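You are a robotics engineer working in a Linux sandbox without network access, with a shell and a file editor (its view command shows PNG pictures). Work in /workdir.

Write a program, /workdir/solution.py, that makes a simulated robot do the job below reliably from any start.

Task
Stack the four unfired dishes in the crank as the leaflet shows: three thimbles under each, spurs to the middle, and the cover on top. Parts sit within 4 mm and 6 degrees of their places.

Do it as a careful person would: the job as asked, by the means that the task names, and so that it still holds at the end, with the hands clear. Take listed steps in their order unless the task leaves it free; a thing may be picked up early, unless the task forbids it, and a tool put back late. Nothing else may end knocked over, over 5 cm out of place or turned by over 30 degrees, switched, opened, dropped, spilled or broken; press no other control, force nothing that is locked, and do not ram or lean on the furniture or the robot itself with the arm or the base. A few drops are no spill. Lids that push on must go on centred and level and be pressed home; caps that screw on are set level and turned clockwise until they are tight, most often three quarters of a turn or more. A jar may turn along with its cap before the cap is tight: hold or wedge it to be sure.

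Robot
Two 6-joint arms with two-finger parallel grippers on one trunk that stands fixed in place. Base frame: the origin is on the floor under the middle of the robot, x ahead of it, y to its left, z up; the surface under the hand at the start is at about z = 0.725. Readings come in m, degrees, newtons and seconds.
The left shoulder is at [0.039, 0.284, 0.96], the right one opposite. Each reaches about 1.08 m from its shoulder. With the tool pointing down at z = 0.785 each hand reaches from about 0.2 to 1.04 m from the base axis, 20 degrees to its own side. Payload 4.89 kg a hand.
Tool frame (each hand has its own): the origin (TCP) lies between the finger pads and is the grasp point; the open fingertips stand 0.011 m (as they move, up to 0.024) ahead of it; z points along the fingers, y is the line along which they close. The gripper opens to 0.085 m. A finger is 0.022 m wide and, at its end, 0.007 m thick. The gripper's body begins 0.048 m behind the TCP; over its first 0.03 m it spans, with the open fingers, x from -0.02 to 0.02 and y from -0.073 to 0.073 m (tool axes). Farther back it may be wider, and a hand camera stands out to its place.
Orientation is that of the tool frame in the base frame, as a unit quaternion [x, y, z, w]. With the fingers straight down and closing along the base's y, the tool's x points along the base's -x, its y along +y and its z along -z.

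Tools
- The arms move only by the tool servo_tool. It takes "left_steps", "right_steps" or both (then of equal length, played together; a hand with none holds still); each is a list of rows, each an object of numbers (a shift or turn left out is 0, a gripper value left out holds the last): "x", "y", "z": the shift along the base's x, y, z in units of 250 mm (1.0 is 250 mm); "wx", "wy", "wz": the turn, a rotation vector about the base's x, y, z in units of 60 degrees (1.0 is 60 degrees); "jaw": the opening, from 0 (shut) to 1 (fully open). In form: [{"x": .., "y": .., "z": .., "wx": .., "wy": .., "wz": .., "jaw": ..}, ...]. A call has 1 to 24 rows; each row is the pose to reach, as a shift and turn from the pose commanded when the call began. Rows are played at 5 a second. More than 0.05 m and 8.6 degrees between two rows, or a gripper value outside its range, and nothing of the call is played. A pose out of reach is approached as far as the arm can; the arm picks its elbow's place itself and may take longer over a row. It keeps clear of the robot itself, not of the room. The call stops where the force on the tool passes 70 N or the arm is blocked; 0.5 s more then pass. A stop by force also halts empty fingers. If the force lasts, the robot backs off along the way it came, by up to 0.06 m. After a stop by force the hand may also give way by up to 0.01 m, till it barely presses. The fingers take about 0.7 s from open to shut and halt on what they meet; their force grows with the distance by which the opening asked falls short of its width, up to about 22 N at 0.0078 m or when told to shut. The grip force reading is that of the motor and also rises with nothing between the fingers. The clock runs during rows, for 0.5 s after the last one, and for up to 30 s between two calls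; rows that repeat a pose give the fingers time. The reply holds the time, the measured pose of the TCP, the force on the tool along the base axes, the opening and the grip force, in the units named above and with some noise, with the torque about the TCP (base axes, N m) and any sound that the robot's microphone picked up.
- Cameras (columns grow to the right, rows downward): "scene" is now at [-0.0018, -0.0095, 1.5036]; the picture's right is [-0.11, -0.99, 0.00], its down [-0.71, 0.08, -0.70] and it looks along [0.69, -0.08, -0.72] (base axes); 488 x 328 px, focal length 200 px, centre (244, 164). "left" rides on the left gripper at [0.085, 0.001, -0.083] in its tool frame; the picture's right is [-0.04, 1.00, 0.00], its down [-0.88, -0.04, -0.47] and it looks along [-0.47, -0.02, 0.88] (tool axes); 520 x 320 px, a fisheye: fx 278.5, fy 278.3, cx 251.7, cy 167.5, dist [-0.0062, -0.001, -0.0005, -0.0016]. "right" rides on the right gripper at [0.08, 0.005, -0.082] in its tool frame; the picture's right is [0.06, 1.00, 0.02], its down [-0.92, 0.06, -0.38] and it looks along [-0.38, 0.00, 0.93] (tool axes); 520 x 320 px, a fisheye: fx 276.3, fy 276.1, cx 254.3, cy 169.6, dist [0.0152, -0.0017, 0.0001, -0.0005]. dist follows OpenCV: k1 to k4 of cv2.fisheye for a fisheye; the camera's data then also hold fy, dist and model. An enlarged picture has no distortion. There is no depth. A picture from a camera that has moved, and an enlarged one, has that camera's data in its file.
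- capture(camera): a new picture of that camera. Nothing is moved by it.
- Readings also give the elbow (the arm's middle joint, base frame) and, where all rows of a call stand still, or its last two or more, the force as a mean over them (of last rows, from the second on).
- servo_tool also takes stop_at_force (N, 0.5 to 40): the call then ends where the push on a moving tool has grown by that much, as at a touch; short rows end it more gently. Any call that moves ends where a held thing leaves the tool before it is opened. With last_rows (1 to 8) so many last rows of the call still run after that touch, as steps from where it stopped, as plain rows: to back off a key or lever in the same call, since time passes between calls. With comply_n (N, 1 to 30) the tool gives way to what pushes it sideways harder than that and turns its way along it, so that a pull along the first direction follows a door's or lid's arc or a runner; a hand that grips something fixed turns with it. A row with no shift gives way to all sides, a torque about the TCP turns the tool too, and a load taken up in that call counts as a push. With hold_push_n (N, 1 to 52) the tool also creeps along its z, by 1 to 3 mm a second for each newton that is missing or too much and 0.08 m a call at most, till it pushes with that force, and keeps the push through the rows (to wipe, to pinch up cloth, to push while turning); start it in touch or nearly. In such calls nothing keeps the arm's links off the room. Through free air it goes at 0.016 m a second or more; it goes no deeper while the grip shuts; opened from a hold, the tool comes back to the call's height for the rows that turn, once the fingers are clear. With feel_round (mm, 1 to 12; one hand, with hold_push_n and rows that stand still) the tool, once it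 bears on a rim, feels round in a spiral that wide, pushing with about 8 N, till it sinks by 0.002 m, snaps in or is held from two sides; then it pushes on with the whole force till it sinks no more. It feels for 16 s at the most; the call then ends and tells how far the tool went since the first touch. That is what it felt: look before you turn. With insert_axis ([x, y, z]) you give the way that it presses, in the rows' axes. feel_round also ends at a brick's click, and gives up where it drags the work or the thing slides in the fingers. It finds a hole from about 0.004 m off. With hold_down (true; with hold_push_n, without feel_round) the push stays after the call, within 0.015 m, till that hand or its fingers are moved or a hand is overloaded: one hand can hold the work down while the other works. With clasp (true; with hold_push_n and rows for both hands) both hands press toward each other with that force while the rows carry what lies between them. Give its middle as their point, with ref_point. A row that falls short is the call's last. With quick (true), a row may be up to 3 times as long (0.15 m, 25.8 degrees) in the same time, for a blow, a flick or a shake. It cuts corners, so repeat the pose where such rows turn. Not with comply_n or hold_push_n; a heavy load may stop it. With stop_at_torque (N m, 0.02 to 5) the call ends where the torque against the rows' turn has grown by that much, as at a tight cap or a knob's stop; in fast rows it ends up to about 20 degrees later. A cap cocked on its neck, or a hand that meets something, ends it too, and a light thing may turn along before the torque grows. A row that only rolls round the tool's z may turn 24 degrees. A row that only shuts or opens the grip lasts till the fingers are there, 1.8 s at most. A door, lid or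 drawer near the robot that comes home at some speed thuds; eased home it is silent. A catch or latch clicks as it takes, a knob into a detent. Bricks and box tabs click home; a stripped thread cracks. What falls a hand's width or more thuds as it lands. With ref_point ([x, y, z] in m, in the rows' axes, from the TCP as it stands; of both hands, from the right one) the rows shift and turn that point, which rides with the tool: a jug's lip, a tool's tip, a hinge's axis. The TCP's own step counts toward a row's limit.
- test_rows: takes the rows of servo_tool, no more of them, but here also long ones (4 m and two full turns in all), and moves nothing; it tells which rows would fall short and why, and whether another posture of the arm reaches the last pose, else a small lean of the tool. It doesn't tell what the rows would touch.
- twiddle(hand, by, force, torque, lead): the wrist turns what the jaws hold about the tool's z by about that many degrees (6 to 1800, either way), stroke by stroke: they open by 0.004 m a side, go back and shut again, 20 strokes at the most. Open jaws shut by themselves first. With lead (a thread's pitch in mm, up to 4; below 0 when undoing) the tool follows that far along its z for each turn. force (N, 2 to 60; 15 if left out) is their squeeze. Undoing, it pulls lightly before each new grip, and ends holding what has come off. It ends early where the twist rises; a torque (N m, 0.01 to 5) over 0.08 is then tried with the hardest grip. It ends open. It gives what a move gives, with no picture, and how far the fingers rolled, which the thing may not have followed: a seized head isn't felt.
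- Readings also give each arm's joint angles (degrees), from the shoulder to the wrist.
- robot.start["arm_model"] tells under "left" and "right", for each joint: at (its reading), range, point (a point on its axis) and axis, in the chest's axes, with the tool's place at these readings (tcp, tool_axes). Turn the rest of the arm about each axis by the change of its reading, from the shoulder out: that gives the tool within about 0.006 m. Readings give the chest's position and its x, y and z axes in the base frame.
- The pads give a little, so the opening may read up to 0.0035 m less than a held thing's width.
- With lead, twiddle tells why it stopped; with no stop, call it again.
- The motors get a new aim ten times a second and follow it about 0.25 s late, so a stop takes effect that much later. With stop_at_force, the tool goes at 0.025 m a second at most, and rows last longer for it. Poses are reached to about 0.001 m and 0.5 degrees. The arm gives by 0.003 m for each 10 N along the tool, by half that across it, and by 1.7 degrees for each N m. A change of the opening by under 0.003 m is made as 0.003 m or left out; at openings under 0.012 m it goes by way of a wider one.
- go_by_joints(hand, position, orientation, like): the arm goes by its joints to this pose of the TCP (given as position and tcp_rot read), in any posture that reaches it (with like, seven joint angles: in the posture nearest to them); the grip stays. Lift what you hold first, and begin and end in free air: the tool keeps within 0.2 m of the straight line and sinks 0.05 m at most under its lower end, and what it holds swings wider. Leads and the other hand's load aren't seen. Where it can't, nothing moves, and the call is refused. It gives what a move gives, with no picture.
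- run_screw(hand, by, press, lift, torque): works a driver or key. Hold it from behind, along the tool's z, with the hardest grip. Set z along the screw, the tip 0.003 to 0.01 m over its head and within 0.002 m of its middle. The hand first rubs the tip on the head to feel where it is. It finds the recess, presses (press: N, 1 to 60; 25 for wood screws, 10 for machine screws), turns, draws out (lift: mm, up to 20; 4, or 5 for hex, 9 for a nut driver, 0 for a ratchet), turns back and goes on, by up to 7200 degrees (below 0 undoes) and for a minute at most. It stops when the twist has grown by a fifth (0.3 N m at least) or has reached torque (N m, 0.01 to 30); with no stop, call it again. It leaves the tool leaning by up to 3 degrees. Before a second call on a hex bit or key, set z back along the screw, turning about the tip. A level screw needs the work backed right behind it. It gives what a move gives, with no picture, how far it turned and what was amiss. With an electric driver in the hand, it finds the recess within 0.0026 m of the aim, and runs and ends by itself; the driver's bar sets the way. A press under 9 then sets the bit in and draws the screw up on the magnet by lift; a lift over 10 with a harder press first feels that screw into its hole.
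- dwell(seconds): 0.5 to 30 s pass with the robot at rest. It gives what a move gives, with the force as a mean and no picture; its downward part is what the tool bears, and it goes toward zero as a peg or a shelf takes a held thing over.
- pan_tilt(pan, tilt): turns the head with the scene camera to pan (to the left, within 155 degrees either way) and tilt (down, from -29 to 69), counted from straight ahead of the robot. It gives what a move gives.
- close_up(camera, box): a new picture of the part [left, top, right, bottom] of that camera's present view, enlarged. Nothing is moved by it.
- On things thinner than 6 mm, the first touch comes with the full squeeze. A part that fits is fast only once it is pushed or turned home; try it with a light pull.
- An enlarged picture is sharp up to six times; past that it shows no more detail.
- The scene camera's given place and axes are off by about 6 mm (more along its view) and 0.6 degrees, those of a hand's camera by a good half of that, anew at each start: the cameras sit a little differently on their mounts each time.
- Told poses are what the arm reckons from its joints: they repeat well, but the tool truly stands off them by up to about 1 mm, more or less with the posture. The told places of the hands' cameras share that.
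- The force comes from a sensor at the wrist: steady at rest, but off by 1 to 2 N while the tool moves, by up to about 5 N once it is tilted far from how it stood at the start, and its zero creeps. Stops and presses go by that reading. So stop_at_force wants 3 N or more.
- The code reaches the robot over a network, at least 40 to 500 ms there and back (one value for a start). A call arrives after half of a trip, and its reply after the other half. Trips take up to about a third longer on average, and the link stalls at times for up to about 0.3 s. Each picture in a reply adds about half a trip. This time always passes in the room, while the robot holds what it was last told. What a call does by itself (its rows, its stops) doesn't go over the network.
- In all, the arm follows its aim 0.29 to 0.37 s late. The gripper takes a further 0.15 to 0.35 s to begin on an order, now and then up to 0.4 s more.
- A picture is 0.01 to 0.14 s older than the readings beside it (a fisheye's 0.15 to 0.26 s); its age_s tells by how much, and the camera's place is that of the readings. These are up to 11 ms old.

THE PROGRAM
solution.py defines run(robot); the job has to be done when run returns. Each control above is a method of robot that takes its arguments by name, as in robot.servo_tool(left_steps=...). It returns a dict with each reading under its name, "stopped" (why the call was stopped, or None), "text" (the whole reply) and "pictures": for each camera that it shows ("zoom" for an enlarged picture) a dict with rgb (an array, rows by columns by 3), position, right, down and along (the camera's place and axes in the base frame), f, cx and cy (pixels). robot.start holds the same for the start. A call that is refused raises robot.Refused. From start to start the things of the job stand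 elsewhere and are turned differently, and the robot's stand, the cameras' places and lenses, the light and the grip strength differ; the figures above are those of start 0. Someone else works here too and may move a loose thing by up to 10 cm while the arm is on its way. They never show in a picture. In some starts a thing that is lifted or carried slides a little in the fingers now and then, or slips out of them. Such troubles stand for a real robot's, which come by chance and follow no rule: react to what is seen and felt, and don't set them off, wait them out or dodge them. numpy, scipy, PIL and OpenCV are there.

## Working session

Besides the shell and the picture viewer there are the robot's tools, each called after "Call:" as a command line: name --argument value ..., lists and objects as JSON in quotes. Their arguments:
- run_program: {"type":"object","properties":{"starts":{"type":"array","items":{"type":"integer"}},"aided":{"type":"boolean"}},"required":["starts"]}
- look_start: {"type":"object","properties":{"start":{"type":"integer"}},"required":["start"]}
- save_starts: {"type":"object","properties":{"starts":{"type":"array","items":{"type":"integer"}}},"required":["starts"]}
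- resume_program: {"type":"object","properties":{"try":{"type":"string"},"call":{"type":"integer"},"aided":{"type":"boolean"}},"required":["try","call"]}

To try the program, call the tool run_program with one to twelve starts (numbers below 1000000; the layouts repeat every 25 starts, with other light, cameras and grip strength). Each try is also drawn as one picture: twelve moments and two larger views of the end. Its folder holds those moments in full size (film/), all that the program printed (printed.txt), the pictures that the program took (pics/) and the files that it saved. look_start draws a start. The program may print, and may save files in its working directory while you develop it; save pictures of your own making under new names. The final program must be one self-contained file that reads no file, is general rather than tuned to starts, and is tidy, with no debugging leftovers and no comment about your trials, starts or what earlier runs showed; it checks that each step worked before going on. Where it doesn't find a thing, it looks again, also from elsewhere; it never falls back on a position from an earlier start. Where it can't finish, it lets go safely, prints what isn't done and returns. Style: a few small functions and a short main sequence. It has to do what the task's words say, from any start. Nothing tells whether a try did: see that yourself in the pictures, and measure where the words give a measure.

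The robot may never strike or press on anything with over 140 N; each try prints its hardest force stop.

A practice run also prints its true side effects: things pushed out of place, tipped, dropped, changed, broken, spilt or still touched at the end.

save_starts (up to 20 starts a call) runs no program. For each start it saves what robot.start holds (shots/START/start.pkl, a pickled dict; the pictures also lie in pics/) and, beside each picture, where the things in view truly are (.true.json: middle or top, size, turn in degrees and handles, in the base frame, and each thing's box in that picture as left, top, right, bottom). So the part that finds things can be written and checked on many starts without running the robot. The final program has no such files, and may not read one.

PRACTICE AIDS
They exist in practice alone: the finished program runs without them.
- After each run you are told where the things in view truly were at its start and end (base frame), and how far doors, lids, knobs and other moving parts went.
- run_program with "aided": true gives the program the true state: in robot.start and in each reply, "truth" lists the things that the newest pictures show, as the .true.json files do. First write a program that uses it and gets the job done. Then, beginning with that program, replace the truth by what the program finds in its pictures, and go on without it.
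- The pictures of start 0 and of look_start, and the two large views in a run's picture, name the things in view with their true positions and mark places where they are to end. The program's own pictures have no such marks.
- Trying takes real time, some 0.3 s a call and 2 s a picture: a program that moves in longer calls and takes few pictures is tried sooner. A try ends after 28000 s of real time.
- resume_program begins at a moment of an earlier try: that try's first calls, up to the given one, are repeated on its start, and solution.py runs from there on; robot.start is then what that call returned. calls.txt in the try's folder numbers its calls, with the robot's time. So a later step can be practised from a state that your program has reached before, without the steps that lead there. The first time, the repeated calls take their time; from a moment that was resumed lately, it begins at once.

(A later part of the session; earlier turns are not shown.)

```bash
cd /workdir; cat /tmp/s.txt | head -150; ps aux | grep python | head; wc -l src/*.py; cat build.sh
```

```text
agent     4951  0.0  0.0   3660  2416 ?        S    22:59   0:00 xargs -P2 -I{} sh -c test -s v/log/{}.txt || python3 dev/replay.py {} -v > v/log/{}.txt 2>&1
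agent     5490  0.0  0.1   5260  4164 ?        S    23:26   0:00 sh -c test -s v/log/022_start6.txt || python3 dev/replay.py 022_start6 -v > v/log/022_start6.txt 2>&1
agent     5821  0.0  0.0   4320  2672 ?        S    23:36   0:00 grep python
  161 src/1_parts.py
  157 src/2_vision.py
  188 src/3_arm.py
  265 src/4_bench.py
  296 src/5_act.py
 1067 total
#!/bin/sh
cd /workdir; if [ "$1" = final ]; then cat src/*.py > solution.py; else cat src/*.py $1 dev/rec.py > solution.py; fi; python3 -m py_compile solution.py
```

```bash
cd /workdir; cat src/1_parts.py src/2_vision.py
```

```text
"""Loads the dish crank: four tiers of three thimbles and a dish, then the cover.

Parts are found by fitting edge models to enlarged pictures. The fingers lean, with the hand's
camera on top, which gives them reach and a view from above. Poses are 4 x 4 matrices in metres,
angles are in degrees, and the parts' shapes are in millimetres at their nominal size.
"""
import itertools
from dataclasses import dataclass

import cv2
import numpy as np
from numpy.linalg import inv, norm
from scipy import ndimage
from scipy.optimize import linear_sum_assignment
from scipy.spatial import ConvexHull
from scipy.spatial.transform import Rotation

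MM = 0.001


class Mishap(Exception):
    """A step did not work."""


# ---------------------------------------------------------------- poses

def frame(x=0, y=0, z=0, heading=0, lean=0, roll=0):
    pose = np.eye(4)
    pose[:3, :3] = Rotation.from_euler("ZYX", [heading, -lean, roll], degrees=True).as_matrix()
    pose[:3, 3] = x, y, z
    return pose


def moved(pose, points):
    return np.asarray(points) @ np.swapaxes(pose[..., :3, :3], -1, -2) + pose[..., None, :3, 3]


def nudged(pose, shift=(0, 0, 0), turn=(0, 0, 0)):
    """The pose shifted along, and turned in place about, the base's axes."""
    out = pose.copy()
    out[:3, :3] = Rotation.from_rotvec(turn, degrees=True).as_matrix() @ pose[:3, :3]
    out[:3, 3] += shift
    return out


def difference(pose, start):
    """The shift and the turn that lead from start to pose."""
    turn = Rotation.from_matrix(pose[:3, :3] @ start[:3, :3].T)
    return pose[:3, 3] - start[:3, 3], turn.as_rotvec(degrees=True)


def unit(vector):
    return vector / norm(vector, axis=-1, keepdims=True)


def apart(a, b):
    return norm(a[:2, 3] - b[:2, 3])


# ---------------------------------------------------------------- the parts

PEG_CIRCLE, BASE_TOP, TIER, PEG, SPUR_TOP = 61.1, 12.9, 30, 10, 7
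CORNERS = PEG_CIRCLE * np.array([[1, 0], [-0.5, 0.866], [-0.5, -0.866]])


def ring(radius, z, centres=((0, 0),)):
    """A level outline at this distance round one centre or several."""
    angles = np.radians(np.arange(5, 360, 10))
    out, centres = np.c_[np.cos(angles), np.sin(angles)], np.array(centres)
    return np.c_[centres[np.argmax(out @ centres.T, 1)] + radius * out, np.full(len(out), z)]


def peg(z, centre=(0, 0)):
    return [ring(4, z + PEG, [centre]), ring(5.9, z + 7.7, [centre]), ring(5.9, z, [centre])]


def plate_bulk(radius, top):
    return [(*corner * out, top / 2, radius + 31 * (1 - out), top / 2)
            for corner in CORNERS for out in (0.25, 0.65, 1)]


@dataclass(eq=False)
class Kind:
    name: str
    count: int
    solids: list        # convex pieces from the top down, each a list of rings from the top down
    bulk: list          # upright cylinders (x, y, z, radius, half height) to keep clear of
    sure: float         # the share of its edges by which it is known
    period: int         # the turn after which it looks the same
    grips: list = ()    # (x, y, z, heading, lean) of the middle of the pads
    width: float = 0    # between the pads
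    sink: float = PEG   # how far below the tips of the pegs it sits in the crank


PADS = frame(z=15 * MM)     # the middle of the shut pads in the tool frame
LEANS = (15, 25, 35, 45)
BASE = Kind("base", 1, [*(peg(BASE_TOP, c) for c in CORNERS),
                        [ring(26.85, z, 0.991 * CORNERS) for z in (12.4, 0)]],
            plate_bulk(27, BASE_TOP) + [(*c, 18, 6, 5) for c in CORNERS], 0.55, 120)
COVER = Kind("cover", 1, [[ring(12.2, 25.3), ring(12.2, 8)], *([ring(6.55, 8, [c])] for c in CORNERS),
                          [ring(15.5, z, CORNERS) for z in (8, 0)]],
             plate_bulk(16, 8) + [(0, 0, 17, 13, 9)], 0.55, 120,
             [(0, 0, 22.5, a, lean) for a in range(0, 360, 15) for lean in LEANS], 24.4)
DISH = Kind("dish", 4, [[ring(42.7, 20)], [ring(47.65, 20), ring(46.7, 2)]],
            [(0, 0, 3, 47, 3)] + [(*spot, 3, 10) for spot in ring(45, 10)], 0.6, 15,
            [(45 * np.cos(np.radians(a)), 45 * np.sin(np.radians(a)), 21, a + side, lean)
             for a in range(0, 360, 15) for side in (-90, 90) for lean in LEANS],
            5, TIER + PEG - SPUR_TOP)
THIMBLE = Kind("thimble", 12, [peg(TIER), [ring(11.43, TIER), ring(12.3, 0)],
                               [[(x, y, SPUR_TOP) for x, y in ((11.2, -5.1), (25.7, -2), (25.7, 2), (11.2, 5.1))]]],
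               [(0, 0, 12, 12.5, 12), (0, 0, 18, 12.5, 12), (0, 0, 34, 6, 6), (19, 0, 4, 7, 3)], 0.48, 360,
               [(0, 0, 24 if 45 < a % 180 < 135 else 20.5, a, lean) for a in np.arange(11.25, 360, 22.5)
                for lean in LEANS[1:]], 23.2)
FALLEN_GRIPS = [(-over, 0, 21, 90 - 90 * way, way * lean) for over in (5, 12) for way in (1, -1)
                for lean in (26, 32, 58, 64, 70, 90, 115)]
LOOSE_KINDS = (COVER, DISH, THIMBLE)
SHEET = [[[(0, 0.21, 0), (0.299, 0.21, 0), (0.299, -0.21, 0), (0, -0.21, 0)]]]


@dataclass(eq=False)
class Part:
    kind: Kind
    pose: np.ndarray
    size: float = 1.0
    score: float = 0.0
    colour: np.ndarray = None

    @property
    def shape(self):
        """The solids in metres. A fallen thimble's spur may point anywhere and is left out."""
        solids = self.kind.solids[:2] if self.fallen else self.kind.solids
        return [[np.array(r) * self.size * MM for r in solid] for solid in solids]

    def point(self, x=0, y=0, z=15):
        return moved(self.pose, np.array([[x, y, z]]) * self.size * MM)[0]

    @property
    def radius(self):
        return max(np.hypot(x, y) + radius for x, y, _, radius, _ in self.kind.bulk) * self.size * MM

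    @property
    def fallen(self):
        return self.kind is THIMBLE and self.pose[2, 2] < 0.7

    def hulls(self):
        return [moved(self.pose, np.vstack(solid)) for solid in self.shape]

    def bulk(self, pose=None):
        return cylinders(self.pose if pose is None else pose, np.array(self.kind.bulk) * self.size * MM)

    def grips(self):
        """Tool poses in the part's own frame."""
        return np.array([frame(*np.multiply(g[:3], self.size * MM), *g[3:], 180) @ inv(PADS)
                         for g in (FALLEN_GRIPS if self.fallen else self.kind.grips)])


def cylinders(pose, rows):
    centres = moved(pose, rows[:, :3])
    return np.concatenate([centres, np.broadcast_to(rows[:, 3:], (*centres.shape[:-1], 2))], -1)


# ---------------------------------------------------------------- vision

class Picture:
    """A pinhole picture with its edges, as complex numbers at twice the gradient's angle."""

    def __init__(self, rgb, position, axes, f, centre):
        self.rgb, self.position, self.axes, self.f = rgb, position, axes, f
        self.matrix = np.array([[f, 0, centre[0]], [0, f, centre[1]], [0, 0, 1]]) @ axes
        soft = cv2.GaussianBlur(np.sqrt(rgb.astype(np.float32) + 10), (0, 0), 0.9) / 32
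        self.edge = ((cv2.Scharr(soft, -1, 1, 0) + 1j * cv2.Scharr(soft, -1, 0, 1)) ** 2).sum(2)
        self.grain = max(6 * np.median(abs(self.edge[::3, ::3])), 0.004)

    @classmethod
    def of(cls, data, shift=0):
        axes = np.array([data["right"], data["down"], data["along"]])
        return cls(data["rgb"], data["position"] + shift, axes, data["f"], (data["cx"] - 0.5, data["cy"] - 0.5))

    def project(self, points):
        p = (points - self.position) @ self.matrix.T
        return p[..., :2] / p[..., 2:]

    def on_level(self, uv, z):
        ray = np.linalg.solve(self.matrix, [*uv, 1])
        return self.position + ray * (z - self.position[2]) / ray[2]

    def colour(self, points):
        """The hue at these points, as log ratios that don't depend on the exposure."""
        u, v = np.rint(self.project(points)).astype(int).clip(0, np.array(self.rgb.shape[1::-1]) - 1).T
        level = np.log(np.median(self.rgb[v, u], 0) + 5)
        return level - level.mean()

    def square(self, middle, half, pixel, axes):
        """A square round middle as the camera would see it if it were turned to these axes."""
        n, (x, y, f) = int(2 * half / pixel), axes @ (middle - self.position) / pixel
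        u, v = n / 2 - x, n / 2 - y
        fine = np.array([[3 * f, 0, 3 * u + 1], [0, 3 * f, 3 * v + 1], [0, 0, 1]]) @ axes
        rgb = cv2.warpPerspective(self.rgb, fine @ inv(self.matrix), (3 * n, 3 * n),
                                  borderMode=cv2.BORDER_REPLICATE)
        return Picture(cv2.resize(rgb, (n, n), interpolation=cv2.INTER_AREA), self.position, axes, f, (u, v))


def outline(pic, shape, pose, hide=()):
    """Points along the shape's visible edges, and the edges' normals in the picture."""
    masks = [ConvexHull(pic.project(hull)).equations for hull in hide]
    margin = 0.6 + 0.4 * MM * pic.f / norm(pose[:3, 3] - pic.position)
    points, normals = [], []
    for rings in shape:
        facing = moved(inv(pose), [pic.position])[0, 2] > rings[0][0][2]
        corners, top = moved(pose, np.vstack(rings if facing else rings[::-1])), np.arange(len(rings[0]))
        hull = ConvexHull(pic.project(corners))
        a, b = np.unique(np.sort(np.r_[hull.simplices, np.c_[top, np.roll(top, 1)]]), axis=0).T
        sides = (hull.points[b] - hull.points[a]) @ [1, 1j]
        ends = np.r_[0, np.cumsum(abs(sides))]
        share, k = np.modf(np.interp(np.arange(1, ends[-1], 2), ends, range(len(ends))))
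        k = k.astype(int)
        along = corners[a[k]] + share[:, None] * (corners[b[k]] - corners[a[k]])
        uv = pic.project(along)
        seen = ((uv > 2) & (uv < np.array(pic.rgb.shape[1::-1]) - 3)).all(1)
        for mask in masks:
            seen &= (uv @ mask[:, :2].T + mask[:, 2]).max(1) > margin
        points.append(along[seen])
        normals.append((1j * sides[k] / abs(sides[k]))[seen])
        masks.append(hull.equations)
    return np.vstack(points), np.concatenate(normals)


def match(pic, shape, guesses, span, hide=(), detail=80, keep=3):
    """The best (pose, score) pairs that lie within span of one of the guesses, on its level.

    For a wide span the view is turned straight down, so that the shape has one size all over it.
    """
    corners = moved(np.array(guesses), np.vstack([r for solid in shape for r in solid]))
    middle = corners.mean((0, 1))
    radius = norm(corners - middle, axis=2).max()
    pixel = max(radius / detail, norm(middle - pic.position) / pic.f)
    half = int(1.7 * radius / pixel)
    view = pic.square(middle, span + (half + 1) * pixel, pixel, np.diag([1, -1, -1]) if span > 0.05 else pic.axes)
    strength = abs(view.edge) + 1e-9
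    crisp = np.maximum(strength - cv2.GaussianBlur(strength, (0, 0), 2), 0)
    field = view.edge / strength * crisp / (crisp + view.grain + 0.2 * strength)
    field = cv2.GaussianBlur(np.dstack([field.real, field.imag]).astype(np.float32), (0, 0), 0.7)
    scores = []
    for guess in guesses:
        points, normals = outline(view, shape, guess, hide)
        u, v = np.rint(view.project(points) - view.project(middle) + half).astype(int).clip(0, 2 * half).T
        template = np.zeros((2 * half + 1, 2 * half + 1, 2), np.float32)
        np.add.at(template, (v, u), np.c_[(normals ** 2).real, (normals ** 2).imag] / np.sqrt(len(u) + 1))
        scores.append(cv2.matchTemplate(field, template, cv2.TM_CCORR))
    scores = np.array(scores)
    peaks = sorted(np.argwhere(scores == ndimage.maximum_filter(scores, (3, 9, 9))), key=lambda p: -scores[tuple(p)])
    return [(nudged(guesses[k], view.on_level((u + half, v + half), middle[2]) - middle), scores[k, v, u])
            for k, v, u in peaks[:keep]]


def nearest_edges(pic, points, normals, reach):
    """How many pixels along its normal each point's edge lies, and how clear that edge is (0 to 1)."""
    steps = np.arange(-int(reach) - 2, int(reach) + 3)
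    at = (pic.project(points) @ [1, 1j])[:, None] + normals[:, None] * steps
    edge = ndimage.map_coordinates(pic.edge, [at.imag, at.real], order=1)
    edge = np.sqrt(np.maximum((edge * normals[:, None].conj() ** 2).real, 0) / pic.grain)
    before, here, after, steps = edge[:, :-2], edge[:, 1:-1], edge[:, 2:], steps[1:-1]
    offset = steps + ((after - before) / np.maximum(4 * here - 2 * before - 2 * after, 1e-6)).clip(-1, 1)
    peak = here * ((here >= before) & (here > after))
    best = np.arange(len(peak)), np.argmax(peak / (peak + 3) / (1 + (steps / reach) ** 2), 1)
    return offset[best], peak[best] ** 2 / (peak[best] ** 2 + 1)


def fit(pic, shape, guess, slack, hide=()):
    """Pulls the shape onto the picture's edges. Returns its pose and the share of its edges found.

    Each row of slack is a way it may move: a likely shift (mm) along and turn about the base's axes.
    """
    pose, total, slack = guess, np.zeros(6), slack * [MM, MM, MM, 1, 1, 1]
    extent = np.ptp(pic.project(moved(pose, np.vstack([solid[0] for solid in shape]))), axis=0).max()
    for share in (0.03, 0.024, 0.018, 0.012, 0.008, 0.008):
        reach = max(share * extent, 2.5)
        points, normals = outline(pic, shape, pose, hide)
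        if len(points) < 25:
            return guess, 0
        offset, weight = nearest_edges(pic, points, normals, reach)
        weight /= 1 + (2 * offset / reach) ** 4
        motions = slack[:, None, :3] + np.cross(np.radians(slack[:, None, 3:]), points - pose[:3, 3])
        flow = pic.project(points + 0.01 * motions) - pic.project(points)
        slope = (100 * flow @ [1, 1j] * normals.conj()).real
        total += np.linalg.solve(slope * weight @ slope.T + 4 * np.eye(6), slope @ (weight * offset) - 4 * total)
        pose = nudged(guess, *np.split(total @ slack, 2))
    return pose, weight.mean()


DOUBTFUL, FOUND, CLEAR = 0.5, 0.56, 0.63     # shares of a shape's edges
RESTING, FREE = np.diag([5, 5, 0.5, 0, 0, 5]), np.diag([3, 3, 3, 3, 3, 3])


def all_turns(kind, pose):
    """The pose, turned about the upright through its middle in every way that looks different."""
    middle = moved(pose, [(0, 0, 15 * MM)])[0]
    turns = [0] if kind is DISH else range(-kind.period // 2, kind.period // 2, 3)
    return [frame(*middle, turn) @ frame(*-middle) @ pose for turn in turns]


def stances(kind, tumbled):
    """How a part may rest on a level: as it should, or after a fall."""
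    if not tumbled:
        return [frame()] if kind is THIMBLE else all_turns(kind, frame())
    if kind is THIMBLE:
        return [frame(0, 0, 12 * MM, turn, -91.5) @ frame(z=-15 * MM) for turn in range(0, 360, 10)]
    return [frame(0, 0, 46 * MM * np.sin(np.radians(tilt)), turn, tilt)
            for tilt in range(6, 90, 6) for turn in np.linspace(0, 360, 6 + tilt // 2, endpoint=False)]


def locate(pic, shape, guesses, span, slack, hide=()):
    """The shape's likeliest pose within span of the guesses, and the share of its edges found."""
    rough = match(pic, shape, guesses, span, hide)
    fits = [fit(pic, shape, pose, slack, hide) for pose, _ in rough]
    return fits[np.argmax([first[1] * second[1] for first, second in zip(rough, fits)])]
```

```bash
cd /workdir; cat src/3_arm.py src/4_bench.py
```

```text
# ---------------------------------------------------------------- the arms

OPEN = 0.085


def finger_tip(opening):
    """How far (mm) the fingertips stand ahead of the TCP."""
    return np.interp(opening, [0.025, 0.045, 0.06, OPEN], [23.8, 21.7, 19.3, 11.2])


def lean_of(tool):
    """How far the fingers lean from the vertical, with the camera on top."""
    return np.degrees(np.arctan2(tool[..., 2, 0], -tool[..., 2, 2]))


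def hand_bulk(opening):
    """Cylinders in the tool frame that cover the fingers, the gripper, its camera and the wrist."""
    y, tip = opening / MM / 2, finger_tip(opening)
    finger = [(7, y + 4, tip - 4, 4), (4, y + 7, tip - 14, 7), (4, y + 8, tip - 27, 8),
              (5, y + 11, tip - 45, 12), (0, y + 24, tip - 56, 14), (0, 20, -65, 20), (0, 53, -65, 20)]
    balls = {(a * x, b * y, z, r) for x, y, z, r in finger for a in (-1, 1) for b in (-1, 1)}
    balls |= {(0, 0, -100, 40), (0, 0, -140, 42), (0, 0, -190, 45), (0, 0, -242, 60), (65, 0, -95, 28)}
    return np.array([(*ball, ball[3]) for ball in sorted(balls)]) * MM


def open_pads():
    """The light sides and the inner faces of the fully open pads, as a shape in the tool frame."""
    side = [(11, 44, -25.9), (11, 44, 8.4), (11, 49.2, 8.4), (11, 49.2, -25.9)]
    face = [(x, 42.6, z) for x, z in ((11, -25.9), (11, 8.2), (8, 11.2), (-8, 11.2), (-11, 8.2), (-11, -25.9))]
    return [[np.array(corners) * [1, sign, 1] * MM] for corners in (side, face) for sign in (-1, 1)]


class Arm:
    def __init__(self, robot, side):
        self.robot, self.side, self.reply = robot, side, robot.start
        self.sign = 1 if side == "left" else -1
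        self.held = self.hold = None    # the part in the fingers, and its pose in the tool frame
        self.origin = None              # where that part was taken from
        model = robot.start["arm_model"][side]
        joints, across = np.array(model["point"]), np.array(model["axis"][1])
        self.root = joints[0] + robot.start["chest position"]
        self.offset = (joints[0] - joints[6]) @ across
        self.upper, self.fore = norm(np.cross(np.diff(joints[2:5], axis=0), across), axis=1)
        self.wrist, self.hand = abs(np.array(model["axis"][5:]) @ (model["tcp"] - joints[5]))
        self.lens = robot.start["pictures"][side]
        self.eye = moved(inv(self.pose), [self.lens["position"]])[0]
        self.eye_axes = np.array([self.lens[k] for k in ("right", "down", "along")]) @ self.pose[:3, :3]
        self.eye_error, self.calibrated = np.zeros(3), False

    @property
    def pose(self):
        pose = frame(*self.reply[self.side + "_position"])
        pose[:3, :3] = Rotation.from_quat(self.reply[self.side + "_tcp_rot"]).as_matrix()
        return pose

    @property
    def opening(self):
        return self.reply[self.side + "_gripper_width"]

    def bearing(self, points):
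        """The heading of the arm's plane when it passes through these points."""
        x, y = points[..., 0] - self.root[0], points[..., 1] - self.root[1]
        return np.degrees(np.arctan2(y, x) + np.arcsin((self.offset / np.hypot(x, y)).clip(-1, 1)))

    def twist(self, poses):
        """How far the tool's heading is from the arm's; the last joint can't pass through 0 or 360."""
        return (np.degrees(np.arctan2(poses[..., 1, 0], poses[..., 0, 0])) - self.bearing(poses[..., :3, 3])) % 360

    def posture(self, poses):
        """For each tool pose: the reach to spare, the last joint's turn to spare, the forearm's cylinders."""
        x, z = poses[:, :3, 0], poses[:, :3, 2]
        centre = poses[:, :3, 3] - self.hand * z
        bearing = np.radians(self.bearing(centre))
        out = np.c_[np.cos(bearing), np.sin(bearing), 0 * bearing]
        across = np.cross([0, 0, 1], out)
        link = unit(np.cross(z, across))
        span = centre - self.wrist * link + self.offset * across - self.root
        length = norm(span, axis=1, keepdims=True)
        cosine = ((self.upper ** 2 + length ** 2 - self.fore ** 2) / (2 * self.upper * length)).clip(-1, 1)
        elbow = (span * cosine + np.cross(span, across) * np.sqrt(1 - cosine ** 2)) * self.upper / length
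        limb = [span - share * self.offset * across for share in (1, 0.5)]
        limb = np.stack(limb + [span + share * (elbow - span) for share in (0, 0.2, 0.4, 0.6)], 1) + self.root
        turn = np.degrees(np.arccos((x * link).sum(1).clip(-1, 1))) - 5
        return self.upper + self.fore - length[:, 0], turn, np.pad(limb, ((0, 0), (0, 0), (0, 2)), constant_values=0.058)

    def route(self, stops, pace=0.03):
        """Poses a row apart through the stops; the tool turns the way that its last joint allows."""
        keys, rows = [], []
        for pose in stops:
            _, pitch, roll = Rotation.from_matrix(pose[:3, :3] * [1, -1, -1]).as_euler("ZYX", degrees=True)
            keys.append(np.r_[pose[:3, 3], self.twist(pose), -pitch, roll + 180])
        for a, b in zip(keys, keys[1:]):
            turn = norm((b - a)[3:]) + abs(self.bearing(b) - self.bearing(a))
            rows += list(np.linspace(a, b, int(max(norm((b - a)[:3]) / pace, turn / 7)) + 2)[1:])
        return np.array([frame(*row[:3], row[3] + self.bearing(row), *row[4:]) for row in rows])

    def drawn_in(self, poses, spare=0.01):
        """The poses, brought toward the shoulder where they have less reach than this to spare."""
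        poses = np.array(poses)
        for _ in range(2):
            inward = self.root[:2] - poses[:, :2, 3]
            short = np.maximum(spare - self.posture(poses)[0], 0)
            poses[:, :2, 3] += inward * (short / norm(inward, axis=1))[:, None]
        return poses

    def play(self, poses, jaw=None, **options):
        """Plays the poses and lets the arm come to rest. Returns why it was stopped, if it was."""
        for first in range(0, len(poses), 22):
            rows = []
            for pose in poses[first:first + 22]:
                shift, turn = difference(pose, self.pose)
                rows.append(dict(zip(("x", "y", "z", "wx", "wy", "wz"), np.r_[shift / 0.25, turn / 60].tolist())))
            if jaw is not None:
                rows[0]["jaw"] = float(jaw / OPEN)
            self.reply = self.robot.servo_tool(**{self.side + "_steps": rows + rows[-1:] * 2}, **options)
            if self.held:
                self.held.pose = self.pose @ self.hold
            if self.reply["stopped"]:
                return self.reply["stopped"]
            shift, turn = difference(pose, self.pose)
            if norm(shift) > 6 * MM or norm(turn) > 2.5:
                return "it fell short"
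        return None

    def follow(self, poses, **options):
        stopped = self.play(poses, **options)
        if stopped:
            raise Mishap(f"the {self.side} hand did not get there: {stopped}")

    def move(self, *stops, pace=0.02, **options):
        self.follow(self.route([self.pose, *stops], pace), **options)

    def descend(self, pose, heights, pace=0.005, **options):
        """Comes down over the pose in stages; each takes out the error that the one before left.

        The wrist is not turned, so that the play in its joints stays as it is.
        """
        point = (self.hold if self.held else PADS)[:3, 3]
        for height in heights:
            x, y, z = (moved(pose, [point]) - moved(self.pose, [point]))[0] + [0, 0, height]
            stopped = self.play([frame(x, y, step) @ self.pose for step in np.linspace(0, z, int(abs(z) / pace) + 2)[1:]],
                                **options)
            if stopped:
                return stopped
        return None

    def jaws(self, opening):
        self.play([self.pose] * 3, jaw=opening)

    def viewpoint(self, point, distance, twist):
        """A pose within reach from which the camera looks down at the point, with about this twist."""
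        turns, leans = np.array(list(itertools.product(range(20, 341, 5), (28, 36, 44)))).T
        poses = np.array([frame(0, 0, 0, self.bearing(point) + turn, lean, 180) for turn, lean in zip(turns, leans)])
        poses[:, :3, 3] = point - poses[:, :3, :3] @ (self.eye + distance * self.eye_axes[2])
        short = np.maximum(0.02 - self.posture(poses)[0], 0)
        return self.drawn_in(poses)[np.argmin(abs(turns - twist) / 30 + leans / 8 + 50 * short)]

    def picture(self, point, radius):
        """An enlarged picture of what lies within radius of the point, or None if it is out of view."""
        ray = self.eye_axes @ (moved(inv(self.pose), [point])[0] - self.eye)
        off_axis, f = norm(ray[:2]) + 1e-9, self.lens["f"]
        middle = ray[:2] / off_axis * np.arctan2(off_axis, ray[2]) * f + [self.lens["cx"], self.lens["cy"]]
        half = max(f * np.arctan(radius / norm(ray)), 44)
        box = np.clip([middle - half, middle + half], 0, self.lens["rgb"].shape[1::-1])
        if min(box[1] - box[0]) < half:
            return None
        reply = self.robot.close_up(camera=self.side, box=box.ravel().tolist())
        return Picture.of(reply["pictures"]["zoom"], self.pose[:3, :3] @ self.eye_error)

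    def hulls(self):
        """The convex pieces of the gripper that stand in its camera's view."""
        y, tip = self.opening / MM / 2, finger_tip(self.opening)
        finger = [(11.3, y, tip), (11.3, y + 7.5, tip), (8, y + 14, tip - 6), (11.3, y, tip - 40), (11.3, y + 18, tip - 40)]
        links = [(14, y, tip - 37), (14, y + 22, tip - 37), (20, 5, -75), (20, 75, -75), (20, y + 40, tip - 55)]
        return [moved(self.pose, np.r_[piece, np.multiply(piece, [-1, 1, 1])] * [1, sign, 1] * MM)
                for piece in (finger, links) for sign in (-1, 1)]

    def calibrate(self):
        """Finds where the camera truly sits from where it sees the open pads, unless that is known."""
        if self.calibrated:
            return
        pic, guesses = self.picture(self.pose[:3, 3], 0.07), [frame(z=z * MM) @ self.pose for z in range(-20, 21)]
        pose, score = locate(pic, open_pads(), guesses, 0.016, np.diag([5, 5, 5, 0, 0, 0]))
        if score > FOUND:
            self.eye_error = -(inv(self.pose) @ pose)[:3, 3]
            self.eye, self.calibrated = self.eye + self.eye_error, True


# ---------------------------------------------------------------- what is where

BENCH = (0.46, -0.72), (1.18, 0.72)     # the corners of what is searched


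class Bench:
    def __init__(self, robot):
        self.robot = robot
        self.arms = [Arm(robot, "left"), Arm(robot, "right")]
        self.height, self.size = 0.725, 1.0     # both are measured before anything is touched
        self.scene_error = np.zeros(3)
        self.base = self.leaflet = self.area = None
        self.loose, self.stacked = [], []
        self.misses = []                        # points where a closer look showed nothing

    def missing(self):
        kinds = [part.kind for part in self.stacked + self.loose]
        return [kind for kind in LOOSE_KINDS if kinds.count(kind) < kind.count]

    def in_crank(self, parts):
        return [p for p in parts if apart(p.pose, self.base.pose) < 0.075 and p.point()[2] > self.height + 0.02]

    def clearance(self, arm, poses, opening, ignore=None):
        """The least gap (0.03 at most) between the arm, with what it holds, and other things, at each pose."""
        body = np.concatenate([cylinders(poses, hand_bulk(opening)), arm.posture(poses)[2]], 1)
        gaps = np.where((body[..., 2] - 1.3 * body[..., 4] > self.height).all(1), 0.03, 0)
        if arm.held not in (None, ignore):
            body = np.concatenate([body, arm.held.bulk(poses @ arm.hold)], 1)
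        if self.leaflet is not None:
            local = moved(inv(self.leaflet), body[..., :3])
            off_sheet = norm(local - local.clip([0, -0.22, -0.1], [0.3, 0.22, 0.02]), axis=2)
            gaps = np.minimum(gaps, (off_sheet - body[..., 3]).min(1))
        for part in [self.base, *self.stacked, *self.loose]:
            if part not in (None, ignore, arm.held):
                x, y, z, radius, half = part.bulk().T
                near = (body[..., 2] - body[..., 4] < max(z + half) + 0.03) & (
                    norm(body[..., :2] - part.pose[:2, 3], axis=2) - body[..., 3] < 0.12)
                close = body[near][:, None]
                beside = np.hypot(close[..., 0] - x, close[..., 1] - y) - close[..., 3] - radius
                above = close[..., 2] - close[..., 4] - z - half
                np.minimum.at(gaps, near.nonzero()[0], np.maximum(beside, above).min(1))
        return gaps

    def seat(self, kind, tier, corner=0):
        """Where a part of this kind belongs in the crank."""
        scale, z = self.size * MM, BASE_TOP + tier * TIER
        if kind is THIMBLE:
            return self.base.pose @ frame(*CORNERS[corner] * scale, z * scale, 120 * corner + 180)
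        return self.base.pose @ frame(z=(z + SPUR_TOP * (kind is DISH)) * scale)


def travel(bench, arm, goal, jaw=None):
    """Takes the hand to goal, no higher than it needs to pass over everything."""
    lowest = (min if arm.held else max)(arm.pose[2, 3], goal[2, 3])
    for level in lowest + np.arange(0, 0.32, 0.02):
        ends = arm.drawn_in([frame(z=max(level - pose[2, 3], 0)) @ pose for pose in (arm.pose, goal)])
        way = arm.route(ends, 0.025)
        from_end = np.minimum(np.arange(len(way)), np.arange(len(way))[::-1])
        way = [ends[0], *arm.drawn_in(way, np.minimum(0.01 + 0.005 * from_end, 0.08))]
        if bench.clearance(arm, arm.route(way, 0.01), max(arm.opening, jaw or 0)).min() > 0.012:
            return arm.follow(arm.route([arm.pose, *way, goal], 0.03), jaw=jaw)
    raise Mishap(f"the {arm.side} hand has no free way")


def park(bench, but=None):
    """Takes the hands out to the sides, clear of the work and of the head's view."""
    for arm in bench.arms:
        spot = np.array([0.33, 0.68 * arm.sign, 0.98])
        if arm is not but and norm(arm.pose[:3, 3] - spot) > 0.02:
            travel(bench, arm, frame(*spot, arm.bearing(spot) + arm.twist(arm.pose), 0, 180))


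def look_down(bench, point, distance, arm=None, tool=None):
    """Brings a camera over the point: the arm's, turned like tool, or the nearer one. Returns the arm."""
    arm = arm or min(bench.arms, key=lambda a: norm(point - a.root))
    park(bench, but=arm)
    twist = 180 + 150 * arm.sign if tool is None else arm.twist(tool)
    travel(bench, arm, arm.viewpoint(point, distance, twist), OPEN)
    arm.calibrate()
    return arm


def panorama(bench, corners):
    """One sharp picture of the head's view between these points, put together from enlarged ones."""
    whole = Picture.of(bench.robot.capture(camera="scene")["pictures"]["scene"], bench.scene_error)
    tile, limit, zoom = np.array([90, 60]), np.array(whole.rgb.shape[1::-1]), 1100 / whole.f
    uv = whole.project(np.array(corners))
    low = uv.min(0).clip(0, limit - tile)
    high = uv.max(0).clip(low + tile, limit)
    centre = ((whole.matrix @ whole.axes[2])[:2] - low) * zoom
    matrix = np.array([[1100, 0, centre[0]], [0, 1100, centre[1]], [0, 0, 1]]) @ whole.axes
    rgb = np.zeros((*((high - low - 1) * zoom).astype(int)[::-1], 3), np.float32)
    counts = np.ceil((high - low - 4) / (tile - 4)).astype(int)
    for corner in itertools.product(*map(np.linspace, low, high - tile, counts)):
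        reply = bench.robot.close_up(camera="scene", box=np.r_[corner, corner + tile].round(2).tolist())
        piece = Picture.of(reply["pictures"]["zoom"])
        layer = cv2.warpPerspective(np.dstack([piece.rgb + 1.0, np.ones(piece.edge.shape)]),
                                    matrix @ inv(piece.matrix), rgb.shape[1::-1])
        inside = layer[..., 3] > 0.999
        both = inside & (rgb[..., 0] > 0)
        gain = np.median(rgb[both] / layer[both, :3], 0) if both.any() else 1
        rgb[inside] = layer[inside, :3] * gain
    return Picture(rgb, whole.position, whole.axes, 1100, centre)


def candidates(pic, kind, size, level, region, tumbled=False):
    """What looks roughly like a part of this kind that rests on this level within the region, the best first."""
    ways = np.array(stances(kind, tumbled))
    shape, rough, parts = Part(kind, ways[0], size).shape, [], []
    span = 0.09 if tumbled or kind is THIMBLE else 0.18
    for x, y in itertools.product(*(np.arange(low + span, high, 2 * span) for low, high in zip(*region))):
        facing = ways[:, :3, 2] @ unit(pic.position - (x, y, level)) > 0.2
        body, poses = (shape[:2], ways) if kind is THIMBLE else (shape, ways[facing])
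        rough += match(pic, body, frame(x, y, level) @ poses, span + 0.003, detail=28, keep=12)
    for pose, _ in sorted(rough, key=lambda found: -found[1])[:200]:
        if sum(apart(pose, other.pose) < 0.02 for other in parts) <= tumbled:
            parts.append(Part(kind, pose, size))
    return parts


def examine(pic, part, slack):
    """Gives a candidate its exact pose, its score, and its colour against what it stands on."""
    part.pose, part.score = locate(pic, part.shape, all_turns(part.kind, part.pose), 0.004, slack)
    inside, around = (pic.colour(moved(part.pose, circle * MM)) for circle in (ring(20, 15), ring(75, 0)))
    part.colour = inside - around
    return part


def is_new(bench, pic, part, known):
    """Whether a candidate is neither one of the known parts nor a drawing on the leaflet."""
    _, across, ahead = moved(inv(bench.leaflet), [part.point()])[0]
    ray = unit(part.point() - pic.position)
    gaps = [norm(np.cross(other.point() - pic.position, ray)) for other in known if other.kind is part.kind]
    return min(gaps, default=1) > 0.018 and (ahead > 0 or abs(across) > 0.24)


def recognise(bench, pic, levels, region, known):
    """The parts in the picture besides the known ones, the clearest first."""
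    found = []
    for kind, tumbled, level in itertools.product(LOOSE_KINDS, (False, True), levels):
        sought = kind.count - sum(part.kind is kind for part in known)
        if sought and not (tumbled and kind is COVER):
            rough = candidates(pic, kind, bench.size, level, region, tumbled)
            for part in [p for p in rough if is_new(bench, pic, p, known)][:2 * sought + 6]:
                examine(pic, part, FREE if tumbled else RESTING)
                part.score -= 0.05 * tumbled + 0.1 * sum(norm(part.point() - miss) < 0.015 for miss in bench.misses)
                found.append(part)
    return sorted((part for part in found if part.score > DOUBTFUL), key=lambda part: -part.score)


def take_stock(bench, parts):
    """Adds these to the loose parts until all are there, none twice, and doubtful ones after a closer look."""
    for part in parts:
        others = [p for p in bench.loose if p.kind in (part.kind, COVER)]
        twice = any(norm(p.point() - part.point()) < 0.8 * part.radius for p in others)
        if part.kind in bench.missing() and not twice and (part.score > CLEAR or look_at(bench, part)):
            bench.loose.append(part)


def overview(bench):
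    park(bench)
    return panorama(bench, [(x, y, bench.height) for x, y in itertools.product(*zip(*BENCH))])


def search(bench, x, y, levels):
    """Looks round a spot with a hand's camera, if any part is missing."""
    spot, known = np.array([x, y, levels[0]]), bench.stacked + bench.loose
    pic = bench.missing() and look_down(bench, spot, 0.38).picture(spot, 0.2)
    if pic:
        region = spot[:2] - 0.18, spot[:2] + 0.18
        take_stock(bench, recognise(bench, pic, levels, region, known))


def survey(bench):
    """Finds the loose parts. Those that can't be seen now, as behind the stack, stay where last seen."""
    pic = overview(bench)
    before, bench.loose = bench.loose, bench.in_crank(bench.loose)
    found = recognise(bench, pic, [bench.height], BENCH, bench.stacked + bench.loose)
    take_stock(bench, [part for part in found if part.score > CLEAR] + before + found)
    for x, y in itertools.product((0.93, 0.65), (0, -0.3, 0.3)):
        search(bench, x, y, [bench.height])


def read_leaflet(bench):
    """The colours of the dishes in steps 3, 5, 7 and 9 of the leaflet."""
    park(bench)
    guess = frame(*bench.base.pose[:3, 3] + [0.18, 0, 0.002], lean=60)
    pic = panorama(bench, moved(guess, [(x, y, 0) for x in (-0.08, 0.38) for y in (-0.36, 0.36)]))
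    guesses = [nudged(guess, turn=(0, 0, turn)) for turn in range(-20, 21, 2)]
    pose, score = locate(pic, SHEET, guesses, 0.16, np.diag([10, 10, 10, 2, 2, 5]))
    if score < FOUND:
        raise Mishap("the leaflet is not to be seen")
    bench.leaflet = pose
    patch = np.array(list(itertools.product(range(-3, 4), range(-7, 8), [0])))
    spots = [(233, -56, 0), (149, 148, 0), (150, -54, 0), (63, 149, 0)]
    return np.array([pic.colour(moved(pose, (patch + spot) * MM)) for spot in spots])


def sight(bench, arm, part, span, slack, guesses=None, around=None):
    """The part's pose as the hand's camera sees it, or None if it isn't within span of where it was."""
    pic = arm.picture(*(around or (part.point(), part.radius + span + 0.005)))
    if pic is None:
        return None
    above = [p for p in bench.stacked if p.pose[2, 3] > part.pose[2, 3] + 4 * MM]
    hide = arm.hulls() + [hull for p in [arm.held, *above] if p not in (None, part) for hull in p.hulls()]
    pose, score = locate(pic, part.shape, guesses or [part.pose], span, slack, hide)
    return pose if score > part.kind.sure else None


def look_at(bench, part, arm=None, tool=None):
    """Measures from close by how the part lies. Returns whether it is there."""
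    arm = look_down(bench, part.point(), 0.16 + 0.8 * part.radius, arm, tool)
    rises = [z * MM for z in range(-18, 19, 6) if part.pose[2, 3] + z * MM > bench.height - 4 * MM or z == 0]
    guesses = [frame(z=rise) @ pose for rise in rises for pose in all_turns(part.kind, part.pose)]
    pose = sight(bench, arm, part, 0.018, FREE, guesses)
    if pose is None:
        bench.misses.append(part.point())
    else:
        part.pose, part.score = pose, 1
    return pose is not None


def find_base(bench):
    """Finds the base and looks at it from two heights, which gives the parts' size and the bench's height."""
    pic = overview(bench)
    rough = [p for size in np.arange(0.94, 1.07, 0.02) for p in candidates(pic, BASE, size, bench.height, BENCH)[:6]]
    base = max((examine(pic, part, RESTING) for part in rough), key=lambda part: part.score)
    line = unit(base.pose[:3, 3] - pic.position)
    eyes, rays = [], []
    for distance in (0.36, 0.21):
        arm = look_down(bench, base.point(), distance)
        guesses = [nudged(base.pose, (0, 0, k * distance / 60), (0, 0, turn)) for k in range(-4, 5) for turn in (-2, 0, 2)]
        base.pose = sight(bench, arm, base, 0.03, np.diag([10, 10, 10, 0, 0, 5]), guesses)
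        if base.pose is None:
            raise Mishap("the base is not to be seen")
        eyes.append(moved(arm.pose, [arm.eye])[0])
        rays.append(base.pose[:3, 3] - eyes[-1])
    factor = (eyes[0] - eyes[1]) @ (rays[1] - rays[0]) / norm(rays[1] - rays[0]) ** 2
    base.pose[:3, 3], base.size = eyes[1] + factor * rays[1], base.size * factor
    bench.base, bench.size, bench.height = base, base.size, base.pose[2, 3]
    bench.scene_error += np.cross(line, np.cross(base.pose[:3, 3] - pic.position, line))


def look_over(bench):
    """Finds everything, from other sides if need be. Returns the dishes' colours from the bottom up."""
    for arm in bench.arms:
        arm.calibrate()
    pan, tilt = bench.robot.start["head pan, tilt"]
    for aside in (15, -15, 0):
        try:
            find_base(bench)
            drawn = read_leaflet(bench)
            survey(bench)
            if DISH in bench.missing():
                raise Mishap("a dish is not to be seen")
            bench.area = ConvexHull([part.point()[:2] for part in [bench.base, *bench.loose]]).equations
            real = np.array([part.colour for part in bench.loose if part.kind is DISH])
            unlike = norm((drawn - drawn.mean(0))[:, None] - (real - real.mean(0)), axis=2)
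            return real[linear_sum_assignment(unlike ** 2)[1]]
        except Mishap as trouble:
            print(f"{trouble}; looking again")
            bench.robot.pan_tilt(pan=pan + aside, tilt=tilt)
    raise Mishap("the parts and the leaflet are not all to be found")
```

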